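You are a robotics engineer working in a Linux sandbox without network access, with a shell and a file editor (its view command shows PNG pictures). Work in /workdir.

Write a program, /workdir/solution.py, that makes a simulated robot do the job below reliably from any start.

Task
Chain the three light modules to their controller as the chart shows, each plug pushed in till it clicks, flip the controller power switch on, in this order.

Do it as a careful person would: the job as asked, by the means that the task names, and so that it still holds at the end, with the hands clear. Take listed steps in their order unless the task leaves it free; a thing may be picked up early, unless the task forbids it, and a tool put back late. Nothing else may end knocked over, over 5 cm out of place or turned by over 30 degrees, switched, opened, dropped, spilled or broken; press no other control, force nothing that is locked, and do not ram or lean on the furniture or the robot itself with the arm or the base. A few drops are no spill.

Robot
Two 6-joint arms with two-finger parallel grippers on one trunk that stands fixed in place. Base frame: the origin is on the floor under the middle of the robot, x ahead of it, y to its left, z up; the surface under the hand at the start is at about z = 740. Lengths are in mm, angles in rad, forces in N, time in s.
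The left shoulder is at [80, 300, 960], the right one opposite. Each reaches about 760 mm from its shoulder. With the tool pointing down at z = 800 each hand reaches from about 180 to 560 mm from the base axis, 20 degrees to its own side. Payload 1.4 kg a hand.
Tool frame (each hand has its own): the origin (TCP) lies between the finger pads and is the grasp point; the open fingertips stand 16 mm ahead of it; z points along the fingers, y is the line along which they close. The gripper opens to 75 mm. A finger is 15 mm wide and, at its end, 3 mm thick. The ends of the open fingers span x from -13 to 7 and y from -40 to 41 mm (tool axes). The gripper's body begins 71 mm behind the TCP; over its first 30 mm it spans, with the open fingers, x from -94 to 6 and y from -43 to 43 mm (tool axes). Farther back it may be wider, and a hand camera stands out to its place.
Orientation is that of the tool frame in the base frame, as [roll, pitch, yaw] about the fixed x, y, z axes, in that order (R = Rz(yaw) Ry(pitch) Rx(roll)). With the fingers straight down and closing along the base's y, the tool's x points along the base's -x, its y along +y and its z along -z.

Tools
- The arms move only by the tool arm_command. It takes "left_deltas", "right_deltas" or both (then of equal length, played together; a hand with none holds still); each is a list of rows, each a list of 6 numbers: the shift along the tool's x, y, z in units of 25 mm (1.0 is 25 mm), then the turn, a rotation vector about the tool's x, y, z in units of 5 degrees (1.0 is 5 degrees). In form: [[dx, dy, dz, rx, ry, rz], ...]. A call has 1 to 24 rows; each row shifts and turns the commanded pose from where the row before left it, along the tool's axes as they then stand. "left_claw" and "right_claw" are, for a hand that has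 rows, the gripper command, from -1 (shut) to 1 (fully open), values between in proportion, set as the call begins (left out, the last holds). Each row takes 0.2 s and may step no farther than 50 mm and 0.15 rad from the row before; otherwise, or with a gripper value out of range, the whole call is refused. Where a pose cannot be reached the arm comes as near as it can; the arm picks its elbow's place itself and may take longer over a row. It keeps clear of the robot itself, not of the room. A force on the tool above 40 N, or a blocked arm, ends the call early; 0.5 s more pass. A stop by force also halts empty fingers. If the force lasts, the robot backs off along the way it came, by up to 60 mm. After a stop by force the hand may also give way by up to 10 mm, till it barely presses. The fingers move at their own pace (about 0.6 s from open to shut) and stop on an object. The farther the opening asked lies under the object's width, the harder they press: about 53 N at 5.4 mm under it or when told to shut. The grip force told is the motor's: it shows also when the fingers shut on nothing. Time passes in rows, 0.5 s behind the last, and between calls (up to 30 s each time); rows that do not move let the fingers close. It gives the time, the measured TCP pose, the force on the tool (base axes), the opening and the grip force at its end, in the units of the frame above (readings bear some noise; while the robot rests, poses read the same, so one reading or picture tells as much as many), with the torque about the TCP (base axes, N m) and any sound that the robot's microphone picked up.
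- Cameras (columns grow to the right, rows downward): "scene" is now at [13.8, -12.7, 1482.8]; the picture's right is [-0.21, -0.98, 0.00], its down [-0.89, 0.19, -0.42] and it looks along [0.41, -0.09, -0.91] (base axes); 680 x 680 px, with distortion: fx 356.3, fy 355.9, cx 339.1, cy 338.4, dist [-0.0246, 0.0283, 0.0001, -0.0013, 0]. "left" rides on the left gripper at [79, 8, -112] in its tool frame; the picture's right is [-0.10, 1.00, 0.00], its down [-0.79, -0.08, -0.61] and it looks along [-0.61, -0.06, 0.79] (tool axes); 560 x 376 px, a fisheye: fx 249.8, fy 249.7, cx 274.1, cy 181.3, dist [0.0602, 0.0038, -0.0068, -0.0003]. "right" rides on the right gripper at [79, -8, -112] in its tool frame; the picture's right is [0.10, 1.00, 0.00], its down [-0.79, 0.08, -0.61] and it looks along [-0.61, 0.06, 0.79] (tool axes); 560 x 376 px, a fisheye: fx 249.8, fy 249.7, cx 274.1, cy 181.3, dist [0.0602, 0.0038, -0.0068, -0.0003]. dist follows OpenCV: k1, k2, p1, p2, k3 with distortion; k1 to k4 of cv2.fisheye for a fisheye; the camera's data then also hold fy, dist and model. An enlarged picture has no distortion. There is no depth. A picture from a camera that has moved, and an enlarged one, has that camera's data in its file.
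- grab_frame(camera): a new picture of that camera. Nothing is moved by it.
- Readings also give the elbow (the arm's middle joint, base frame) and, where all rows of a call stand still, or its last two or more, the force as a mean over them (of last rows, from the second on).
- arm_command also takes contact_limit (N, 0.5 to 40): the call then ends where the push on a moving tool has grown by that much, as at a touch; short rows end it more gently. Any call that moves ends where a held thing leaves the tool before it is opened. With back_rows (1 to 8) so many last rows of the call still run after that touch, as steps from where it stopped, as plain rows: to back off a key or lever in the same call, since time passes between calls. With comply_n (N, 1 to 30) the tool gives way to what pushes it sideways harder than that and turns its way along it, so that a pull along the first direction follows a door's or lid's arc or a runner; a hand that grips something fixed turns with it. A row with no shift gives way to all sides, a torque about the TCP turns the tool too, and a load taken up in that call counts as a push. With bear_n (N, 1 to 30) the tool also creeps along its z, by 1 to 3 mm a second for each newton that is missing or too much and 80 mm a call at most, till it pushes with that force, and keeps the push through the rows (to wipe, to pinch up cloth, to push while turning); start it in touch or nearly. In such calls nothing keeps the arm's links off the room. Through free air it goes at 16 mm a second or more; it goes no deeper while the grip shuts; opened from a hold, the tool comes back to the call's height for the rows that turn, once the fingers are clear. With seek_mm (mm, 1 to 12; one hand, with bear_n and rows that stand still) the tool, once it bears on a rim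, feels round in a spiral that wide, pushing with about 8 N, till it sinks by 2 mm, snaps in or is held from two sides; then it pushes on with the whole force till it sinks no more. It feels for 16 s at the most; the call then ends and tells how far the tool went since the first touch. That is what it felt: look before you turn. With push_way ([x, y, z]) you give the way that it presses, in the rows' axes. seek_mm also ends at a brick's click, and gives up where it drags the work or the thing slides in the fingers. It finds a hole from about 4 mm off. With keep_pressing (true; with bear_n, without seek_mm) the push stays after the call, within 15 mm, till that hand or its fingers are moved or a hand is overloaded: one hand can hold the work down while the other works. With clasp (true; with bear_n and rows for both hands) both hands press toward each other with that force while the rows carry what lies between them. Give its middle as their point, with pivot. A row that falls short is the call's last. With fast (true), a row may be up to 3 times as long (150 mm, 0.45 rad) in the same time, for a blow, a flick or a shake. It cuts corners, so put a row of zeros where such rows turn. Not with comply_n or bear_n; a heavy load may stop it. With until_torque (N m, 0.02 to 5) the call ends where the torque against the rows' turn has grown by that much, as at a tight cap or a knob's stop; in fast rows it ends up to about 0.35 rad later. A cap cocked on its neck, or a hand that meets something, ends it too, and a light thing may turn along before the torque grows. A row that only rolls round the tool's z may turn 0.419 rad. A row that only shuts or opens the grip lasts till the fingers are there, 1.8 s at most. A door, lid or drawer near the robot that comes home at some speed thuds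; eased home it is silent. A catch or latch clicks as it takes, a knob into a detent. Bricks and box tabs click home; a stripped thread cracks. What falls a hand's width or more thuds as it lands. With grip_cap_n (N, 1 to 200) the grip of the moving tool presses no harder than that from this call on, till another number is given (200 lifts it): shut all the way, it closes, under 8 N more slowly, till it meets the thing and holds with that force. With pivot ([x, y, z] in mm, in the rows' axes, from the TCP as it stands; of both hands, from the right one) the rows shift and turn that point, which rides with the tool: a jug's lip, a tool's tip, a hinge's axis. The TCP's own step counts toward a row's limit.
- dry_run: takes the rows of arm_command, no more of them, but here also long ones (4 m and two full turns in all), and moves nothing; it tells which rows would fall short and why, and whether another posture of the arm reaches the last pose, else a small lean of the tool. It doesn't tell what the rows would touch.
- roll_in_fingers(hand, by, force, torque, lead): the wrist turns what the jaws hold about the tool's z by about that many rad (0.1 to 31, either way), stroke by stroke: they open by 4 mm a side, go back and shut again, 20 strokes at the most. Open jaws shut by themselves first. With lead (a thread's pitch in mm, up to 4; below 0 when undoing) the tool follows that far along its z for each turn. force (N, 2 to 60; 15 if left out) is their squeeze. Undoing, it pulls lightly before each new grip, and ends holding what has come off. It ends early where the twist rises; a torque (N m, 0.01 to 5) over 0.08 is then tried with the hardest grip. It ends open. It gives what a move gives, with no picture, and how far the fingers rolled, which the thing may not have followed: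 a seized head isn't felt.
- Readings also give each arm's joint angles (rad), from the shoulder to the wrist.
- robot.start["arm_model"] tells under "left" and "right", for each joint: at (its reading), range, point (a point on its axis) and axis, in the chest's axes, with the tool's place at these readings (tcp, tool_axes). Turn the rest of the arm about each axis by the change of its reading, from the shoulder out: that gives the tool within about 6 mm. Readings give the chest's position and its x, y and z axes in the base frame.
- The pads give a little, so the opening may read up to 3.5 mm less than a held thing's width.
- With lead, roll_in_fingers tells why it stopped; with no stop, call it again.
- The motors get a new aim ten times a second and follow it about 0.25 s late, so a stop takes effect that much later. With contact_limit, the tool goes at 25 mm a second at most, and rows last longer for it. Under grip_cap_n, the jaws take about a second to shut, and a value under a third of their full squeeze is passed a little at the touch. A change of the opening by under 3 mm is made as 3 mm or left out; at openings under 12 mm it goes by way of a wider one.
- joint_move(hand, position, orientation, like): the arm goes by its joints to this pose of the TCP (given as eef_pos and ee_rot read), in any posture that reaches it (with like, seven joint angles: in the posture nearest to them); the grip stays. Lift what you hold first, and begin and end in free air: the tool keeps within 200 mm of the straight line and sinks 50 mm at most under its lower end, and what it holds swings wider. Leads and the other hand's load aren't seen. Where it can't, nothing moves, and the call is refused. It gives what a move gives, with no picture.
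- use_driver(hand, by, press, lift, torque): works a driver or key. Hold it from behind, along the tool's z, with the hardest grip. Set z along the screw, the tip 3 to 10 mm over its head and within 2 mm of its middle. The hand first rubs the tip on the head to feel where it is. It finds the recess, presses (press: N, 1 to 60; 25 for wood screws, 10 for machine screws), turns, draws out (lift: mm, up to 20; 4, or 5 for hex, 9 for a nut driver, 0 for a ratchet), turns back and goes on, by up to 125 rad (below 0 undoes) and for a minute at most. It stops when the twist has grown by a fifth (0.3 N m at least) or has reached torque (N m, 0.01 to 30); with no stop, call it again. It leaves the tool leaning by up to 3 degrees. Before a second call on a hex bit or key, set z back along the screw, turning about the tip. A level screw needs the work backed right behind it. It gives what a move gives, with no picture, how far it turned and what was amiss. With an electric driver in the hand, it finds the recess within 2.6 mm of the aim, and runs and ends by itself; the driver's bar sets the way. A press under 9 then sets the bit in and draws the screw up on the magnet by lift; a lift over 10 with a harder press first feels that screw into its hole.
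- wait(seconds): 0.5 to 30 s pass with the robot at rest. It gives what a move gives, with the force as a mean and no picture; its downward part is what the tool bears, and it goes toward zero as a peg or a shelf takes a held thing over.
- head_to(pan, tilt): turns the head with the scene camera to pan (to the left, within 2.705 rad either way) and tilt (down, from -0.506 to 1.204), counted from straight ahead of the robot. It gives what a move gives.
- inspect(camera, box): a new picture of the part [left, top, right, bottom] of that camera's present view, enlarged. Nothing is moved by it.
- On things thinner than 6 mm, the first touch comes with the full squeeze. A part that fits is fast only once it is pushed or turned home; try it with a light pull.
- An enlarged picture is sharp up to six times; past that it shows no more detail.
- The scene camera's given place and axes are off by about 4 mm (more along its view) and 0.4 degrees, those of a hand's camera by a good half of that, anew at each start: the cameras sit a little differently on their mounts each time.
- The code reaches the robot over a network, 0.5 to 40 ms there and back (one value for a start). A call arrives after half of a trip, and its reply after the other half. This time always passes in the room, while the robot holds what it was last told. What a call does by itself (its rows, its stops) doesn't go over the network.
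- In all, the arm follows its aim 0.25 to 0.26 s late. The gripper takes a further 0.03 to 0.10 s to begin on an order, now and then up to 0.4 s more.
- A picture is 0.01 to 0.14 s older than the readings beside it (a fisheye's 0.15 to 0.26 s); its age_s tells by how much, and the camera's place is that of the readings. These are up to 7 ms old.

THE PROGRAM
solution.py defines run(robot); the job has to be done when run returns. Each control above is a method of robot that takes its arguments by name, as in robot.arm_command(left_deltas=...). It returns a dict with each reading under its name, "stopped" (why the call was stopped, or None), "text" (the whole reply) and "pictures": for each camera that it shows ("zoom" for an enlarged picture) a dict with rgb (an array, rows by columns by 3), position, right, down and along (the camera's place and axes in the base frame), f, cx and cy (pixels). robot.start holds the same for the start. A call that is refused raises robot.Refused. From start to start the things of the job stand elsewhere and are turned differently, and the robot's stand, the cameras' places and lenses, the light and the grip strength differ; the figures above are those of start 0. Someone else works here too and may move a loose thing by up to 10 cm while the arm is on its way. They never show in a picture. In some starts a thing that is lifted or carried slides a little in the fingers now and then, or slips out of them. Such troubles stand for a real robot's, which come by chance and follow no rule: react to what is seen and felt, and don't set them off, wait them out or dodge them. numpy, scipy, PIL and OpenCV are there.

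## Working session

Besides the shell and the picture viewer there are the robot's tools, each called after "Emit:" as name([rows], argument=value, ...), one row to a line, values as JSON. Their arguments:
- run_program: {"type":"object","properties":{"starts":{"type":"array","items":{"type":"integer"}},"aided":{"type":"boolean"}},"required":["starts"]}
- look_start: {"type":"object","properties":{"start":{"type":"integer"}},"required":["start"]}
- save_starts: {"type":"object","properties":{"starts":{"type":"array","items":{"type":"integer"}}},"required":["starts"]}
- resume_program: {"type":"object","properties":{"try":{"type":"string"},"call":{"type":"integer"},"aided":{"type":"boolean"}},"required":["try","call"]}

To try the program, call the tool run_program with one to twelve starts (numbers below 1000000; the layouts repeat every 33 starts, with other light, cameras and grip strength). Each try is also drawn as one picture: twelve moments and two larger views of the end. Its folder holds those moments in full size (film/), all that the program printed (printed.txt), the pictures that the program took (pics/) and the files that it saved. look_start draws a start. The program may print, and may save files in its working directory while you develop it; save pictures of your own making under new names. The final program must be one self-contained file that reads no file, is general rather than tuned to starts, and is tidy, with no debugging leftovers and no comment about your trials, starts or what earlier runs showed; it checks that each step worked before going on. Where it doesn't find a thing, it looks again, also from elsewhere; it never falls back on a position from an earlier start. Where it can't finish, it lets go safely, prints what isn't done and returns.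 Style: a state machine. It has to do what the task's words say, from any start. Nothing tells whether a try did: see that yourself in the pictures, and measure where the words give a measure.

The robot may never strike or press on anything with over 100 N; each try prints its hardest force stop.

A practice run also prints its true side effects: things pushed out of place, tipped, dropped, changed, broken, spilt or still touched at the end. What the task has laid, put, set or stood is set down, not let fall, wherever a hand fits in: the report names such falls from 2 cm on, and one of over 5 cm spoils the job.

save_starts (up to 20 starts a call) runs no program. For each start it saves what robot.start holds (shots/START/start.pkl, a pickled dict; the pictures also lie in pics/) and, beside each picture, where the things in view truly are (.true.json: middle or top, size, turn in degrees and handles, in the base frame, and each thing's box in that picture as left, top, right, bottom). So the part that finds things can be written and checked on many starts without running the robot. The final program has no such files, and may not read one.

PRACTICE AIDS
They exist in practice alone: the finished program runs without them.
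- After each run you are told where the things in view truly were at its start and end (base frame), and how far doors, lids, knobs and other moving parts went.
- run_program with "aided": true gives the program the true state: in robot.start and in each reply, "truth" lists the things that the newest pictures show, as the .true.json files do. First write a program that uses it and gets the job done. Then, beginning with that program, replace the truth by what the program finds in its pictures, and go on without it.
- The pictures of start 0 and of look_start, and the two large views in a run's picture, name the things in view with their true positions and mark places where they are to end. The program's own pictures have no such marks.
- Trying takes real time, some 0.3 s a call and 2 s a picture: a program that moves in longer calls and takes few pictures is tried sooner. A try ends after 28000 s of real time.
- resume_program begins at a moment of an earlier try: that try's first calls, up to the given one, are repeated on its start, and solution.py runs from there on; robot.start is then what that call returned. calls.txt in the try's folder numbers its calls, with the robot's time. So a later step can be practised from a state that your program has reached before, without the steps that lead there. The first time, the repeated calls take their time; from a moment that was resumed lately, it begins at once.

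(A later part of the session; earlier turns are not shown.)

View /workdir/v/ov0.png

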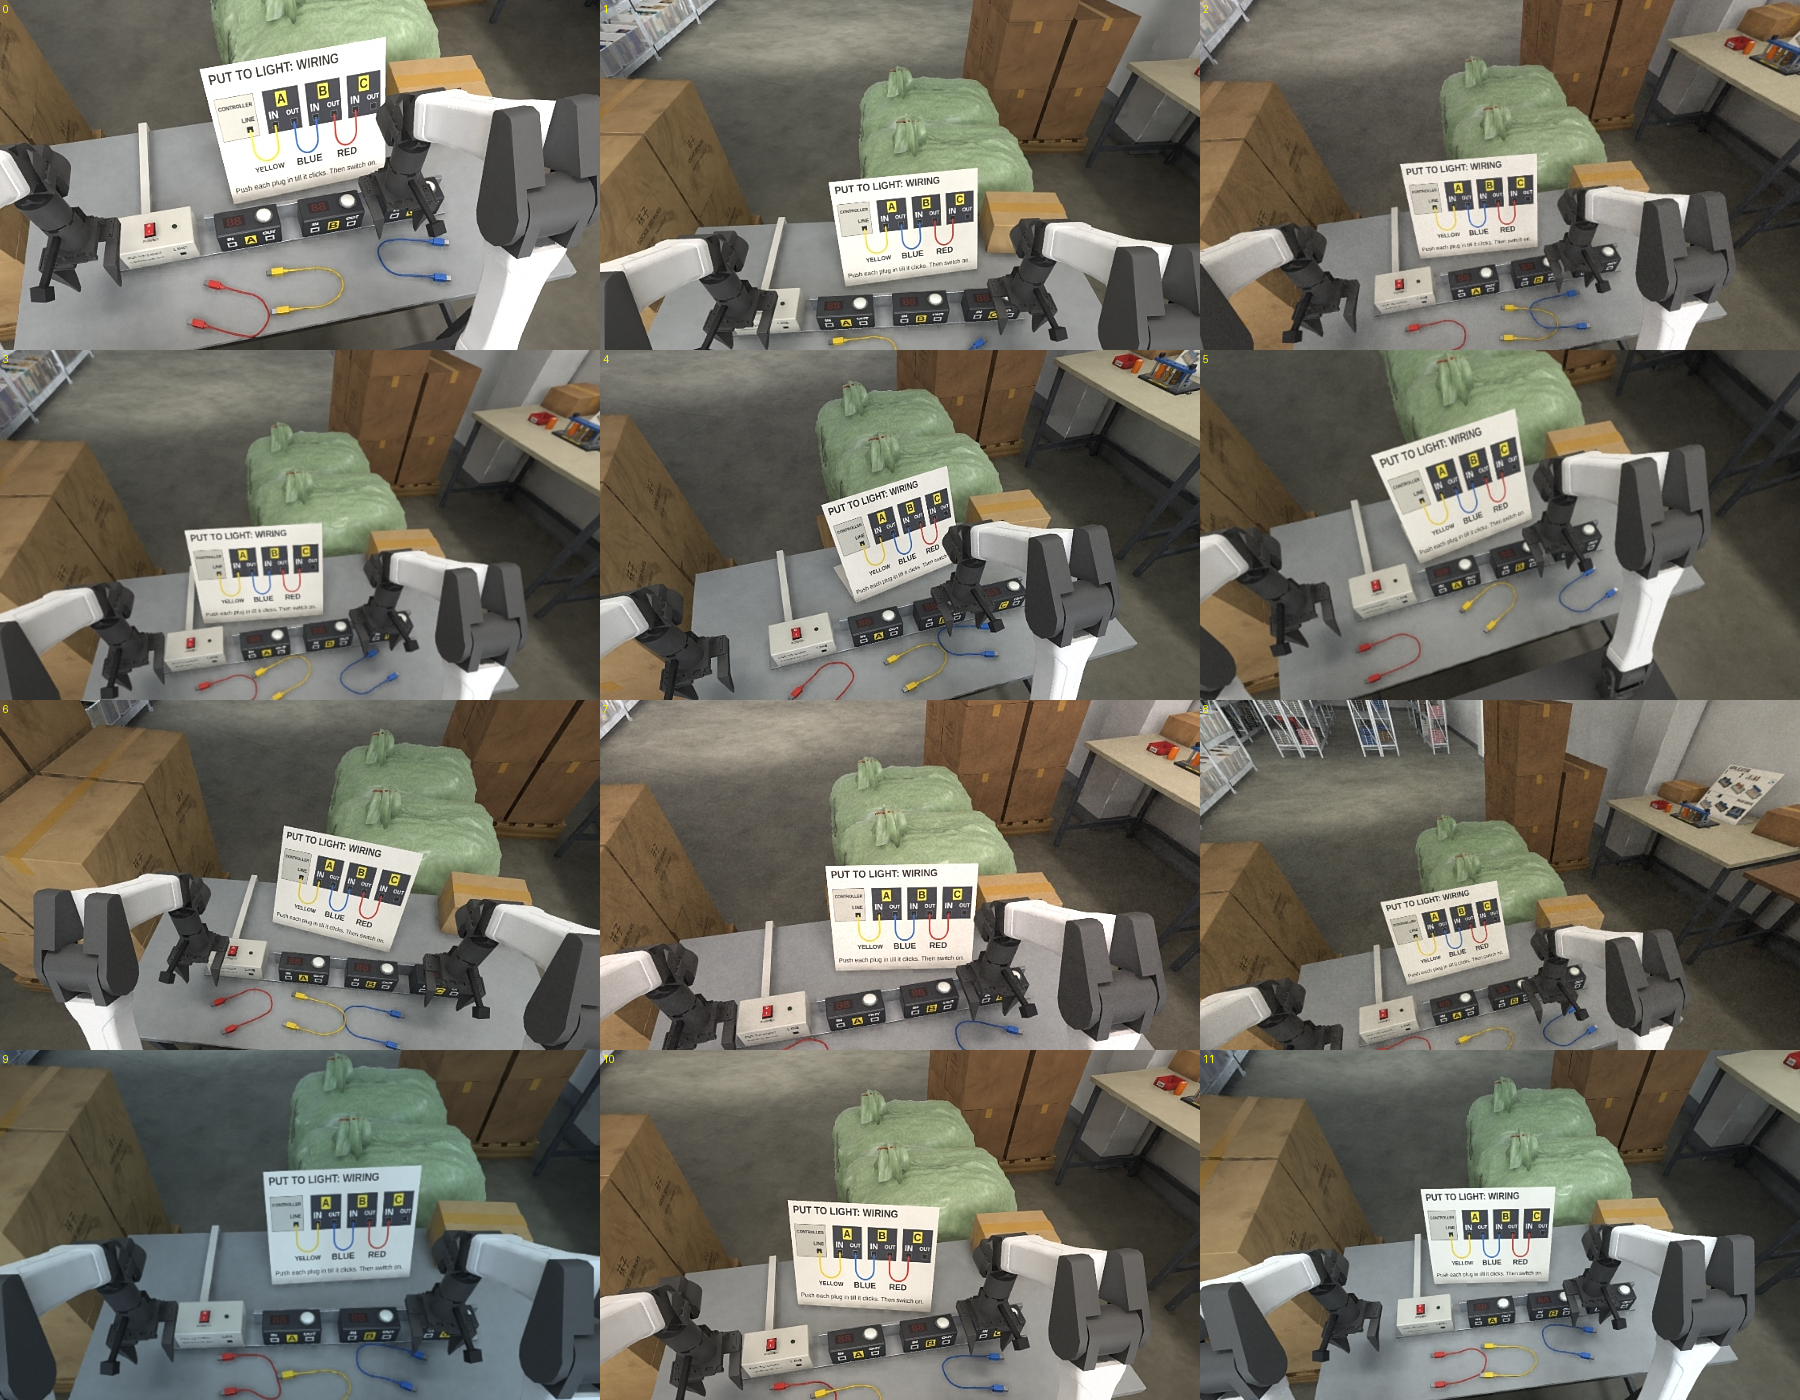

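View /workdir/v/ov1.png

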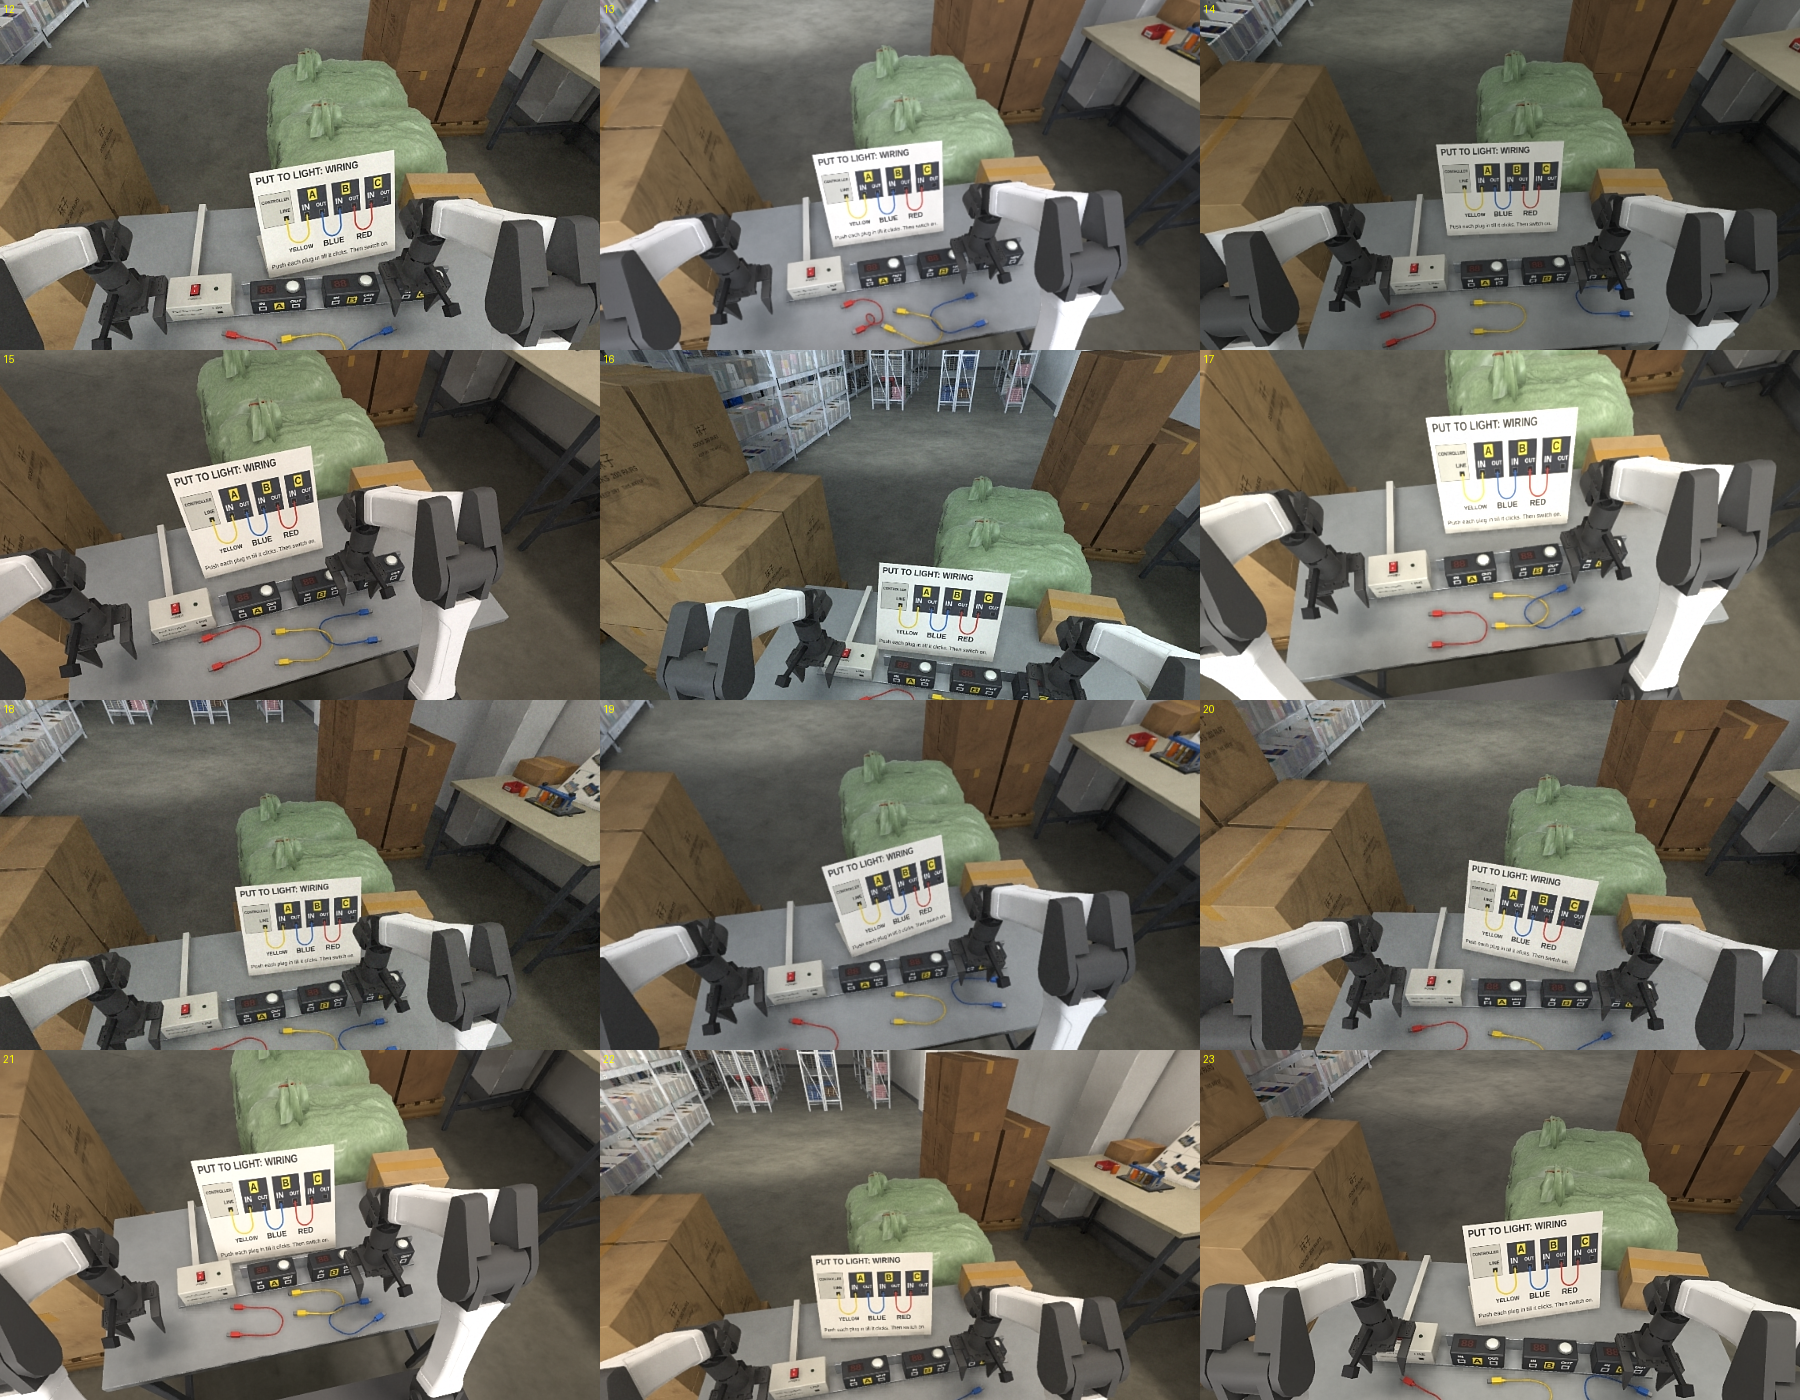

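View /workdir/v/ov2.png

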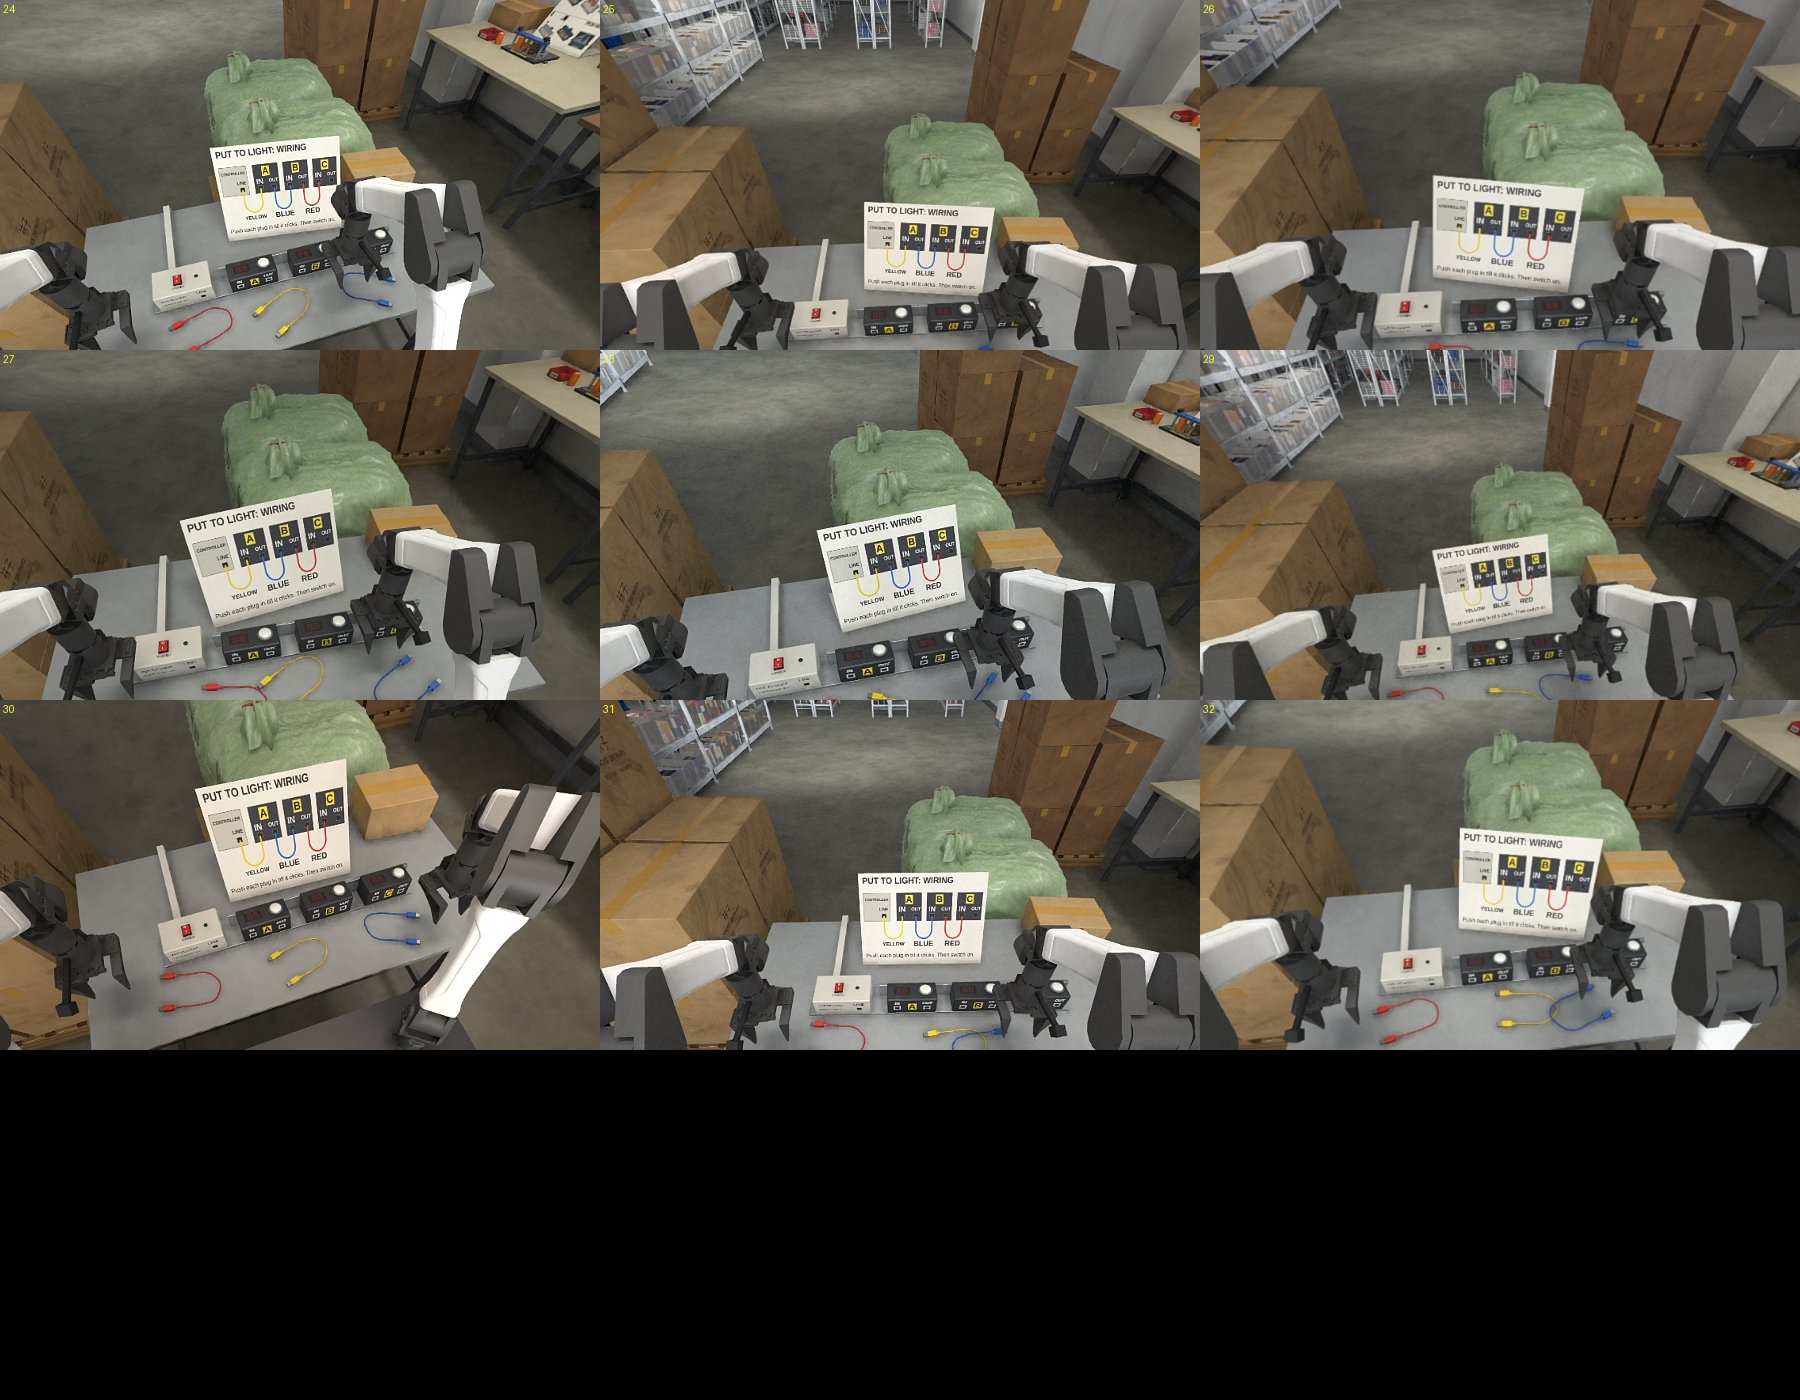

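```bash
cd /workdir; cat > solution.py <<'EOF'
import numpy as np, pickle
def run(robot):
    s=robot.start
    print(s.keys())
    print(s.get('truth'))
    out={}
    def z(name,cam,box):
        r=robot.inspect(camera=cam,box=box)
        p=r['pictures']
        print(name,list(r.keys()),{c:{a:(b if a!='rgb' else b.shape) for a,b in q.items()} for c,q in p.items()})
        print(r['text'])
        out[name]=r
    z('ctl','scene',[185,235,300,325])
    z('a','scene',[255,205,370,295])
    z('bc','scene',[330,175,460,275])
    z('red','scene',[185,285,300,375])
    z('yel','scene',[280,255,395,345])
    z('blu','scene',[385,225,500,315])
    z('chart','scene',[225,85,405,245])
    z('rh','right',[0,0,280,188])
    z('lh','left',[140,100,420,300])
    r=robot.grab_frame(camera='right'); print(r['text']); out['g']=r
    pickle.dump(out,open('out.pkl','wb'))
EOF
```

```text
(no output)
```

Emit:
run_program(starts=[30], aided=true)

```text
start 30: the program ran to its end; ended at 0 s after 10 calls; force stops 0; side effects: none; picture: runs/003_start30/film.png
truly, at the start (base frame, mm): yellow patch lead middle [408.0, -200.0, 743.0]; yellow plug middle [334.0, -123.0, 747.0], turned 16.0 degrees; yellow plug middle [430.0, -96.0, 747.0], turned 16.0 degrees; blue patch lead middle [424.0, -447.0, 743.0]; blue plug middle [425.0, -553.0, 747.0], turned 152.0 degrees; blue plug middle [336.0, -506.0, 747.0], turned 152.0 degrees; red patch lead middle [405.0, 133.0, 743.0]; red plug middle [375.0, 234.0, 747.0], turned -11.0 degrees; red plug middle [473.0, 215.0, 747.0], turned -11.0 degrees; controller power switch middle [555.0, 120.0, 819.0], turned to -7.0 degrees (shut -7.0, open 7.0)
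truly, at the end (base frame, mm): yellow patch lead middle [408.0, -200.0, 743.0]; yellow plug middle [334.0, -123.0, 747.0], turned 16.0 degrees; yellow plug middle [430.0, -96.0, 747.0], turned 16.0 degrees; blue patch lead middle [424.0, -447.0, 743.0]; blue plug middle [425.0, -553.0, 747.0], turned 152.0 degrees; blue plug middle [336.0, -506.0, 747.0], turned 152.0 degrees; red patch lead middle [405.0, 133.0, 743.0]; red plug middle [375.0, 234.0, 747.0], turned -11.0 degrees; red plug middle [473.0, 215.0, 747.0], turned -11.0 degrees; controller power switch middle [555.0, 120.0, 819.0], turned to -7.0 degrees (shut -7.0, open 7.0)
truly, parts that move: controller power switch turns from -7 (shut) to 7 (open) degrees: -7 at the start, -7 to -7 on the way, -7 at the end
0, 680, 3)}}
5.19 times; it has an f, cx and cy of its own
red ['stopped', 'text', '5.89 times; it has an f, cx and cy of its own', 'truth', 'pictures'] {'zoom': {'position': array([   7.1,  -19.6, 1479.1]), 'right': array([-0.3466, -0.938 ,  0.    ]), 'down': array([-0.8733,  0.3227, -0.365 ]), 'along': array([ 0.3424, -0.1265, -0.931 ]), 'f': 1657.3, 'cx': 910.3, 'cy': 389.8, 'age_s': 0.023, 'rgb': (680, 680, 3)}}
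5.89 times; it has an f, cx and cy of its own
yel ['stopped', 'text', '5.90 times; it has an f, cx and cy of its own', 'truth', 'pictures'] {'zoom': {'position': array([   7.1,  -19.6, 1479.1]), 'right': array([-0.3466, -0.938 ,  0.    ]), 'down': array([-0.8733,  0.3227, -0.365 ]), 'along': array([ 0.3424, -0.1265, -0.931 ]), 'f': 1659.6, 'cx': 348.8, 'cy': 567.6, 'age_s': 0.043, 'rgb': (680, 680, 3)}}
5.90 times; it has an f, cx and cy of its own
blu ['stopped', 'text', '5.85 times; it has an f, cx and cy of its own', 'truth', 'pictures'] {'zoom': {'position': array([   7.1,  -19.6, 1479.1]), 'right': array([-0.3466, -0.938 ,  0.    ]), 'down': array([-0.8733,  0.3227, -0.365 ]), 'along': array([ 0.3424, -0.1265, -0.931 ]), 'f': 1646.0, 'cx': -269.0, 'cy': 742.9, 'age_s': 0.029, 'rgb': (680, 680, 3)}}
5.85 times; it has an f, cx and cy of its own
chart ['stopped', 'text', '3.76 times; it has an f, cx and cy of its own', 'truth', 'pictures'] {'zoom': {'position': array([   7.1,  -19.6, 1479.1]), 'right': array([-0.3466, -0.938 ,  0.    ]), 'down': array([-0.8733,  0.3227, -0.365 ]), 'along': array([ 0.3424, -0.1265, -0.931 ]), 'f': 1057.8, 'cx': 430.0, 'cy': 993.6, 'age_s': 0.049, 'rgb': (680, 680, 3)}}
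3.76 times; it has an f, cx and cy of its own
rh ['stopped', 'text', '1.03 times; it has an f, cx and cy of its own', 'truth', 'pictures'] {'zoom': {'position': array([ 231.6, -558.6,  999. ]), 'right': array([-0.0921,  0.9955, -0.0219]), 'down': array([0.7861, 0.0862, 0.6122]), 'along': array([ 0.6113,  0.0392, -0.7904]), 'f': 256.2, 'cx': 549.2, 'cy': 549.2, 'age_s': 0.185, 'rgb': (560, 560, 3)}}
1.03 times; it has an f, cx and cy of its own
lh ['stopped', 'text', '1.70 times; it has an f, cx and cy of its own', 'truth', 'pictures'] {'zoom': {'position': array([ 314.7,  310. , 1004.9]), 'right': array([0.0977, 0.9952, 0.0076]), 'down': array([ 0.7972, -0.0829,  0.5979]), 'along': array([ 0.5957, -0.0523, -0.8015]), 'f': 424.4, 'cx': 265.5, 'cy': 238.9, 'age_s': 0.211, 'rgb': (560, 560, 3)}}
1.70 times; it has an f, cx and cy of its own
taken
```

```bash
cd /workdir; ls -R runs/003_start30; cat runs/003_start30/calls.txt; head -c 5000 runs/003_start30/printed.txt; python3 -c "
import pickle
from PIL import Image
o=pickle.load(open('runs/003_start30/out.pkl','rb'))
W=Image.new('RGB',(2040,1360))
for i,k in enumerate(['ctl','a','bc','red','yel','blu']):
    W.paste(Image.fromarray(o[k]['pictures']['zoom']['rgb']),((i%3)*680,(i//3)*680))
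W.save('v/z.png')
"
```

```text
runs/003_start30:
calls.txt
film
film.png
out.pkl
pics
printed.txt
solution.py

runs/003_start30/film:
00_0s.png
01_0s.png
02_0s.png
03_0s.png
04_0s.png
05_0s.png
06_0s.png
07_0s.png
08_0s.png
09_0s.png
10_0s.png
11_0s.png

runs/003_start30/pics:
000_left.json
000_left.png
000_right.json
000_right.png
000_scene.json
000_scene.png
001_zoom.json
001_zoom.png
002_zoom.json
002_zoom.png
003_zoom.json
003_zoom.png
004_zoom.json
004_zoom.png
005_zoom.json
005_zoom.png
006_zoom.json
006_zoom.png
007_zoom.json
007_zoom.png
008_zoom.json
008_zoom.png
009_zoom.json
009_zoom.png
010_right.json
010_right.png
1 0.0 s inspect
2 0.1 s inspect
3 0.1 s inspect
4 0.1 s inspect
5 0.1 s inspect
6 0.2 s inspect
7 0.2 s inspect
8 0.2 s inspect
9 0.2 s inspect
10 0.2 s grab_frame
dict_keys(['stopped', 'text', 'clock', 'left_eef_pos', 'left_ee_rot', 'left_force', 'left_wrist_torque', 'left_opening', 'left_grip_force', 'left_joint angles', 'left_elbow', 'right_eef_pos', 'right_ee_rot', 'right_force', 'right_wrist_torque', 'right_opening', 'right_grip_force', 'right_joint angles', 'right_elbow', 'chest position', 'chest axes', 'head pan, tilt', 'truth', 'pictures', 'arm_model'])
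[{'name': 'yellow patch lead', 'centre': [408.0, -200.0, 743.0], 'corners': [[389.0, -246.0, 742.0], [448.0, -236.0, 742.0], [437.0, -119.0, 747.0], [341.0, -146.0, 747.0]], 'top_z': 747.0}, {'name': 'yellow plug', 'centre': [334.0, -123.0, 747.0], 'size': [16.0, 14.0, 51.0], 'yaw': 16.0, 'tilt': 90, 'foot_top_z': [740.0, 754.0]}, {'name': 'yellow plug', 'centre': [430.0, -96.0, 747.0], 'size': [16.0, 14.0, 51.0], 'yaw': 16.0, 'tilt': 90, 'foot_top_z': [740.0, 754.0]}, {'name': 'blue patch lead', 'centre': [424.0, -447.0, 743.0], 'corners': [[436.0, -532.0, 747.0], [473.0, -425.0, 742.0], [406.0, -400.0, 742.0], [347.0, -485.0, 747.0]], 'top_z': 747.0}, {'name': 'blue plug', 'centre': [425.0, -553.0, 747.0], 'size': [16.0, 14.0, 51.0], 'yaw': 152.0, 'tilt': 90, 'foot_top_z': [740.0, 754.0]}, {'name': 'blue plug', 'centre': [336.0, -506.0, 747.0], 'size': [16.0, 14.0, 51.0], 'yaw': 152.0, 'tilt': 90, 'foot_top_z': [740.0, 754.0]}, {'name': 'red patch lead', 'centre': [405.0, 133.0, 743.0], 'corners': [[436.0, 94.0, 742.0], [468.0, 192.0, 747.0], [370.0, 211.0, 747.0], [360.0, 102.0, 742.0]], 'top_z': 747.0}, {'name': 'red plug', 'centre': [375.0, 234.0, 747.0], 'size': [16.0, 14.0, 51.0], 'yaw': -11.0, 'tilt': 90, 'foot_top_z': [740.0, 754.0]}, {'name': 'red plug', 'centre': [473.0, 215.0, 747.0], 'size': [16.0, 14.0, 51.0], 'yaw': -11.0, 'tilt': 90, 'foot_top_z': [740.0, 754.0]}, {'name': 'controller power switch', 'centre': [555.0, 120.0, 819.0], 'handles': [[544.0, 120.0, 823.0]], 'moves': 'turns', 'axis': [0.0, -1.0, 0.0], 'pivot': [555.0, 120.0, 818.0], 'now': -7.0, 'shut_open': [-7.0, 7.0]}]
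ctl ['stopped', 'text', '5.89 times; it has an f, cx and cy of its own', 'truth', 'pictures'] {'zoom': {'position': array([   7.1,  -19.6, 1479.1]), 'right': array([-0.3466, -0.938 ,  0.    ]), 'down': array([-0.8733,  0.3227, -0.365 ]), 'along': array([ 0.3424, -0.1265, -0.931 ]), 'f': 1657.3, 'cx': 910.3, 'cy': 685.8, 'age_s': 0.043, 'rgb': (680, 680, 3)}}
5.89 times; it has an f, cx and cy of its own
a ['stopped', 'text', '5.89 times; it has an f, cx and cy of its own', 'truth', 'pictures'] {'zoom': {'position': array([   7.1,  -19.6, 1479.1]), 'right': array([-0.3466, -0.938 ,  0.    ]), 'down': array([-0.8733,  0.3227, -0.365 ]), 'along': array([ 0.3424, -0.1265, -0.931 ]), 'f': 1656.1, 'cx': 496.4, 'cy': 862.9, 'age_s': 0.039, 'rgb': (680, 680, 3)}}
5.89 times; it has an f, cx and cy of its own
bc ['stopped', 'text', '5.19 times; it has an f, cx and cy of its own', 'truth', 'pictures'] {'zoom': {'position': array([   7.1,  -19.6, 1479.1]), 'right': array([-0.3466, -0.938 ,  0.    ]), 'down': array([-0.8733,  0.3227, -0.365 ]), 'along': array([ 0.3424, -0.1265, -0.931 ]), 'f': 1461.1, 'cx': 47.0, 'cy': 932.3, 'age_s': 0.026, 'rgb': (680, 680, 3)}}
5.19 times; it has an f, cx and cy of its own
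red ['stopped', 'text', '5.89 times; it has an f, cx and cy of its own', 'truth', 'pictures'] {'zoom': {'position': array([   7.1,  -19.6, 1479.1]), 'right': array([-0.3466, -0.938 ,  0.    ]), 'down': array([-0.8733,  0.3227, -0.365 ]), 'along': array([ 0.3424, -0.1265, -0.931 ]), 'f': 1657.3, 'cx': 910.3, 'cy': 389.8, 'age_s': 0.023, 'rgb': (680, 680, 3)}}
5.89 times; it has an f, cx and cy of its own
yel ['stopped', 'text', '5.90 times; it has an f, cx and cy of its own', 'truth', 'pictures'] {'zoom': {'position': array([   7.1,  -19.6, 1479.1]), 'right': array([-0.3466, -0.938 ,  0.    ]), 'down': array([-0.8733,  0.3227, -0.365 ]), 'along': array([ 0.3424, -0.1265, -0.931 ]), 'f': 1659.6, 'cx': 348.8, 'cy': 567.6, 'age_s': 0.043, 'rgb': (680, 680, 3)}}
5.90 times; it has an f, cx and cy of its own
blu ['stopped', 'text', '5.85 times; it has an f, cx and cy of its own', 'truth', 'pictures'] {'zoom': {'position': array([   7.1,  -19.6, 1479.1]), 'right': array([-0.3466, -0.938 ,  0.    ]), 'down': array([-0.8733,  0.3227, -0.365 ]), 'along': array([ 0.3424, -0.1265, -0.931 ]), 'f': 1646.0, 'cx': -269.0, 'cy': 742.9, 'age_s': 0.029, 'rgb': (680, 680, 3)}}
5.85 times; it has an f, cx and cy of its own
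chart ['stopped', 'text', '3.76 times; it has an f, cx and cy of its own', 'truth', 'pictures'] {'zoom': {'position': array([   7.1,  -19.6, 1479.1]), 'right': array([-0.3466, -0.938 ,  0.    ]), 'down': array([-0.8733,  0.3227, -0.365 ]), 'along': array([ 0.3424, -0.1265, -0.931 ]), 'f': 1057.8, 'cx': 430.0, 'cy': 993.6, 'age_s': 0.049, 'rgb': (680, 680, 3)}}
3.76 times; it has an f, cx and cy of its own
rh ['stopped', 'text', '1.03 times; it has an f, cx and cy of its own', 'truth', 'pictures'] {'zoom': {'position': array([ 2
```

View /workdir/v/z.png

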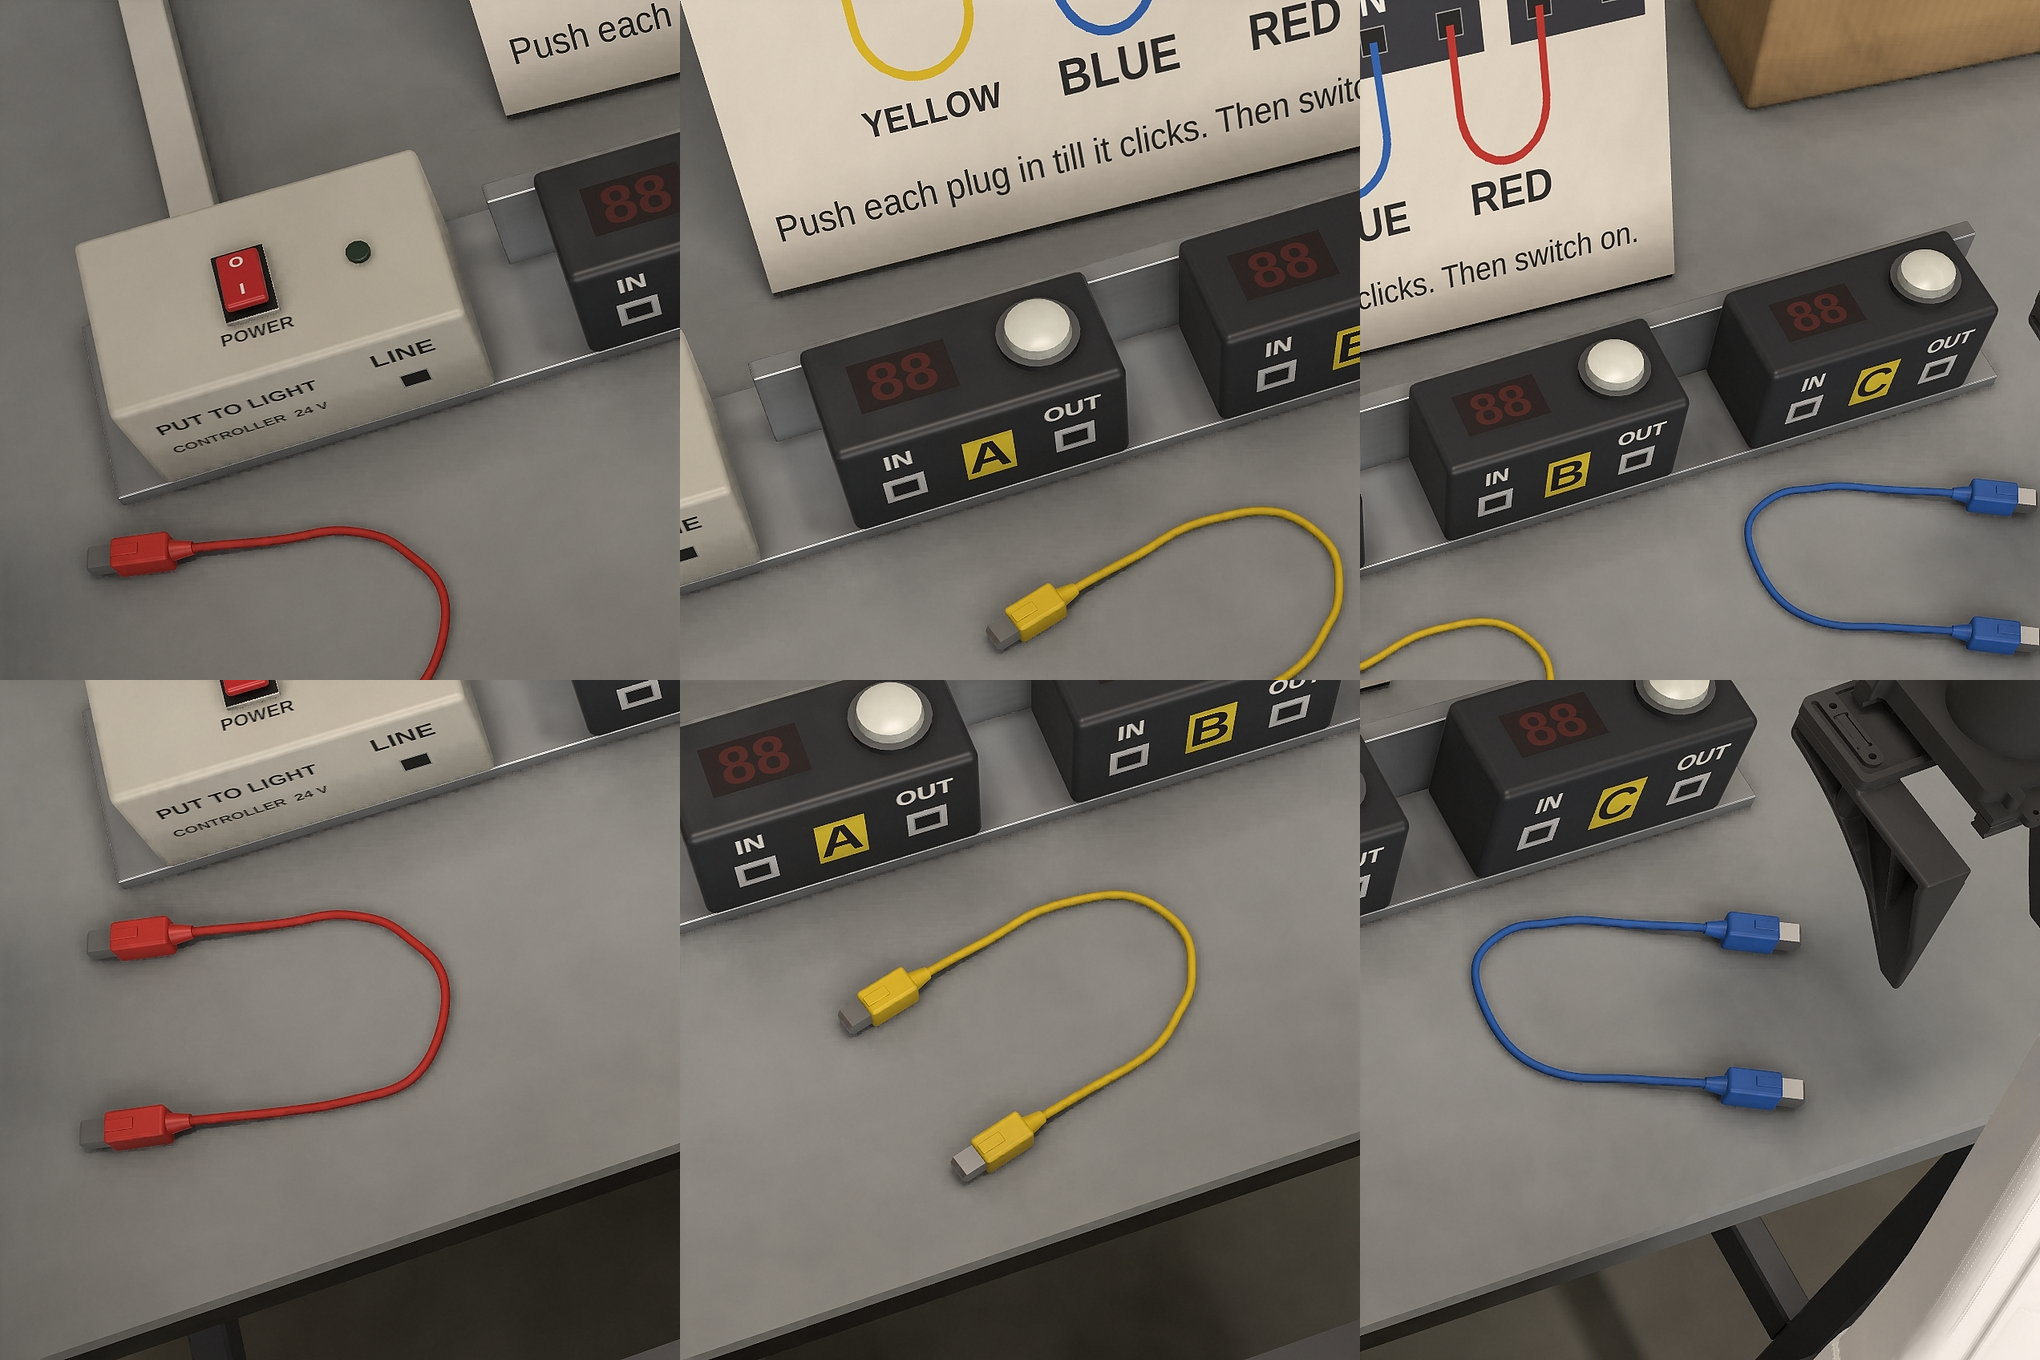

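```bash
cd /workdir; mkdir -p dev; cat > dev/base.py <<'EOF'
import numpy as np, pickle, cv2
from scipy.spatial.transform import Rotation as Rot
np.set_printoptions(precision=2,suppress=True,linewidth=200)
def rv(v): return Rot.from_rotvec(v).as_matrix()
def lg(R): return Rot.from_matrix(R).as_rotvec()
def Rz(a): return rv([0,0,a])
def Ry(a): return rv([0,a,0])
DOWN=np.diag([-1.,1.,-1.])
def tool(heading,pitch): return Rz(np.radians(heading))@Ry(-np.radians(pitch))@DOWN
def pose(r,h): return np.array(r[h+'_eef_pos'],float),Rot.from_euler('xyz',r[h+'_ee_rot']).as_matrix()
def fk(model,q):
    R=np.eye(3);t=np.zeros(3)
    for p,a,q0,qi in zip(model['point'],model['axis'],model['at'],q):
        a=np.array(a);p=np.array(p)
        if not a.any(): continue
        Ri=rv(a/np.linalg.norm(a)*(qi-q0)); t=t+R@(p-Ri@p); R=R@Ri
    return R@np.array(model['tcp'])+t+[0,0,960],R@np.array(model['tool_axes']).T
def rows(p0,R0,p1,R1,step=30,ang=0.12):
    w=lg(R0.T@R1); n=int(max(1,np.ceil(np.linalg.norm(p1-p0)/step),np.ceil(np.linalg.norm(w)/ang)))
    out=[];R=R0
    for i in range(n):
        out.append(list(R.T@(p1-p0)/n/25)+list(np.degrees(w/n)/5)); R=R@rv(w/n)
    return [[float(x) for x in r] for r in out]
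EOF
cat > dev/t1.py <<'EOF'
def run(robot):
    r=robot.start; log=[r]
    def show(tag,h,p,R):
        q,Q=pose(r,h)
        print(tag,'t',r['clock'],'err',q-p,np.degrees(lg(Q@R.T)),'F',r[h+'_force'],r['stopped'],list(r['pictures']),r[h+'_joint angles'])
    h='left'
    cp,cR=pose(r,h)
    def go(p,R,**k):
        nonlocal r,cp,cR
        p=np.array(p,float)
        rr=rows(cp,cR,p,R)
        r=robot.arm_command(**{h+'_deltas':rr},**k); cp,cR=p,R; log.append(r)
        show('go',h,p,R)
    go([430,100,830],tool(0,25))
    print(r['text'])
    for i in range(3): go(cp,cR)
    go([460,100,790],tool(0,25),left_claw=-0.5)
    for i in range(4): go(cp+[0,-1,0],cR)
    for i in range(4): go(cp+[0,1,0],cR)
    for i in range(4): go(cp+[0,0,1],cR)
    for i in range(4): go(cp+[0,0,-1],cR)
    log.append(robot.grab_frame(camera='left'))
    go([460,-20,790],tool(0,25))
    log.append(robot.grab_frame(camera='left'))
    log.append(robot.inspect(camera='left',box=[180,90,380,290]))
    log.append(robot.grab_frame(camera='scene'))
    d=robot.dry_run(left_deltas=rows(cp,cR,np.array([500,-400,770.]),tool(0,25),step=1000,ang=3)); print(d)
    pickle.dump(log,open('out.pkl','wb'))
EOF
cat dev/base.py dev/t1.py > solution.py
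```

```text
(no output)
```

Emit:
run_program(starts=[30], aided=true)

```text
start 30: the program ran to its end; ended at 19 s after 27 calls; force stops 0; side effects: none; picture: runs/004_start30/film.png
truly, at the start (base frame, mm): yellow patch lead middle [408.0, -200.0, 743.0]; yellow plug middle [334.0, -123.0, 747.0], turned 16.0 degrees; yellow plug middle [430.0, -96.0, 747.0], turned 16.0 degrees; blue patch lead middle [424.0, -447.0, 743.0]; blue plug middle [425.0, -553.0, 747.0], turned 152.0 degrees; blue plug middle [336.0, -506.0, 747.0], turned 152.0 degrees; red patch lead middle [405.0, 133.0, 743.0]; red plug middle [375.0, 234.0, 747.0], turned -11.0 degrees; red plug middle [473.0, 215.0, 747.0], turned -11.0 degrees; controller power switch middle [555.0, 120.0, 819.0], turned to -7.0 degrees (shut -7.0, open 7.0)
truly, at the end (base frame, mm): yellow patch lead middle [408.0, -200.0, 743.0]; yellow plug middle [334.0, -123.0, 747.0], turned 16.0 degrees; yellow plug middle [430.0, -96.0, 747.0], turned 16.0 degrees; blue patch lead middle [424.0, -447.0, 743.0]; blue plug middle [425.0, -553.0, 747.0], turned 152.0 degrees; blue plug middle [336.0, -506.0, 747.0], turned 152.0 degrees; red patch lead middle [405.0, 133.0, 743.0]; red plug middle [375.0, 234.0, 747.0], turned -11.0 degrees; red plug middle [473.0, 215.0, 747.0], turned -11.0 degrees; controller power switch middle [555.0, 120.0, 819.0], turned to -7.0 degrees (shut -7.0, open 7.0); wiring chart middle [762.0, -237.0, 873.0], turned -92.0 degrees
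truly, parts that move: controller power switch turns from -7 (shut) to 7 (open) degrees: -7 at the start, -7 to -7 on the way, -7 at the end
.4 ] F [0.2, 0.4, 0.9] None [] [0.499, 0.658, 0.0, 1.73, 0.365, 1.775, 0.466]
go t 17.2 err [-0.4 -1.8  2.9] [-0.19  0.02  0.29] F [0.1, 0.0, 1.4] None [] [0.499, 0.658, 0.0, 1.731, 0.365, 1.775, 0.466]
go t 18.6 err [-0.2  0.5  4.7] [-0.55 -0.1  -0.35] F [-4.4, 5.6, 0.5] None [] [0.71, 0.899, 0.0, 1.283, 0.613, 1.843, 0.66]
{'stopped': None, 'text': "left hand would fall short: row 1 (row 1: the arm can't take that pose from this posture; short by 295.0 mm and 0.0 rad; no clear posture reaches the last pose from here)", 'left hand would fall short': "row 1 (row 1: the arm can't take that pose from this posture; short by 295.0 mm and 0.0 rad; no clear posture reaches the last pose from here)", 'truth': [{'name': 'yellow patch lead', 'centre': [408.0, -200.0, 743.0], 'corners': [[389.0, -246.0, 742.0], [448.0, -236.0, 742.0], [437.0, -119.0, 747.0], [341.0, -146.0, 747.0]], 'top_z': 747.0}, {'name': 'yellow plug', 'centre': [334.0, -123.0, 747.0], 'size': [16.0, 14.0, 51.0], 'yaw': 16.0, 'tilt': 90, 'foot_top_z': [740.0, 754.0]}, {'name': 'yellow plug', 'centre': [430.0, -96.0, 747.0], 'size': [16.0, 14.0, 51.0], 'yaw': 16.0, 'tilt': 90, 'foot_top_z': [740.0, 754.0]}, {'name': 'blue patch lead', 'centre': [424.0, -447.0, 743.0], 'corners': [[436.0, -532.0, 747.0], [473.0, -425.0, 742.0], [406.0, -400.0, 742.0], [347.0, -485.0, 747.0]], 'top_z': 747.0}, {'name': 'blue plug', 'centre': [425.0, -553.0, 747.0], 'size': [16.0, 14.0, 51.0], 'yaw': 152.0, 'tilt': 90, 'foot_top_z': [740.0, 754.0]}, {'name': 'blue plug', 'centre': [336.0, -506.0, 747.0], 'size': [16.0, 14.0, 51.0], 'yaw': 152.0, 'tilt': 90, 'foot_top_z': [740.0, 754.0]}, {'name':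 'red patch lead', 'centre': [405.0, 133.0, 743.0], 'corners': [[436.0, 94.0, 742.0], [468.0, 192.0, 747.0], [370.0, 211.0, 747.0], [360.0, 102.0, 742.0]], 'top_z': 747.0}, {'name': 'red plug', 'centre': [375.0, 234.0, 747.0], 'size': [16.0, 14.0, 51.0], 'yaw': -11.0, 'tilt': 90, 'foot_top_z': [740.0, 754.0]}, {'name': 'red plug', 'centre': [473.0, 215.0, 747.0], 'size': [16.0, 14.0, 51.0], 'yaw': -11.0, 'tilt': 90, 'foot_top_z': [740.0, 754.0]}, {'name': 'controller power switch', 'centre': [555.0, 120.0, 819.0], 'handles': [[544.0, 120.0, 823.0]], 'moves': 'turns', 'axis': [0.0, -1.0, 0.0], 'pivot': [555.0, 120.0, 818.0], 'now': -7.0, 'shut_open': [-7.0, 7.0]}, {'name': 'wiring chart', 'centre': [762.0, -237.0, 873.0], 'size': [420.0, 193.0, 265.0], 'yaw': -92.0, 'tilt': 0, 'foot_top_z': [740.0, 1005.0]}], 'pictures': {}}
```

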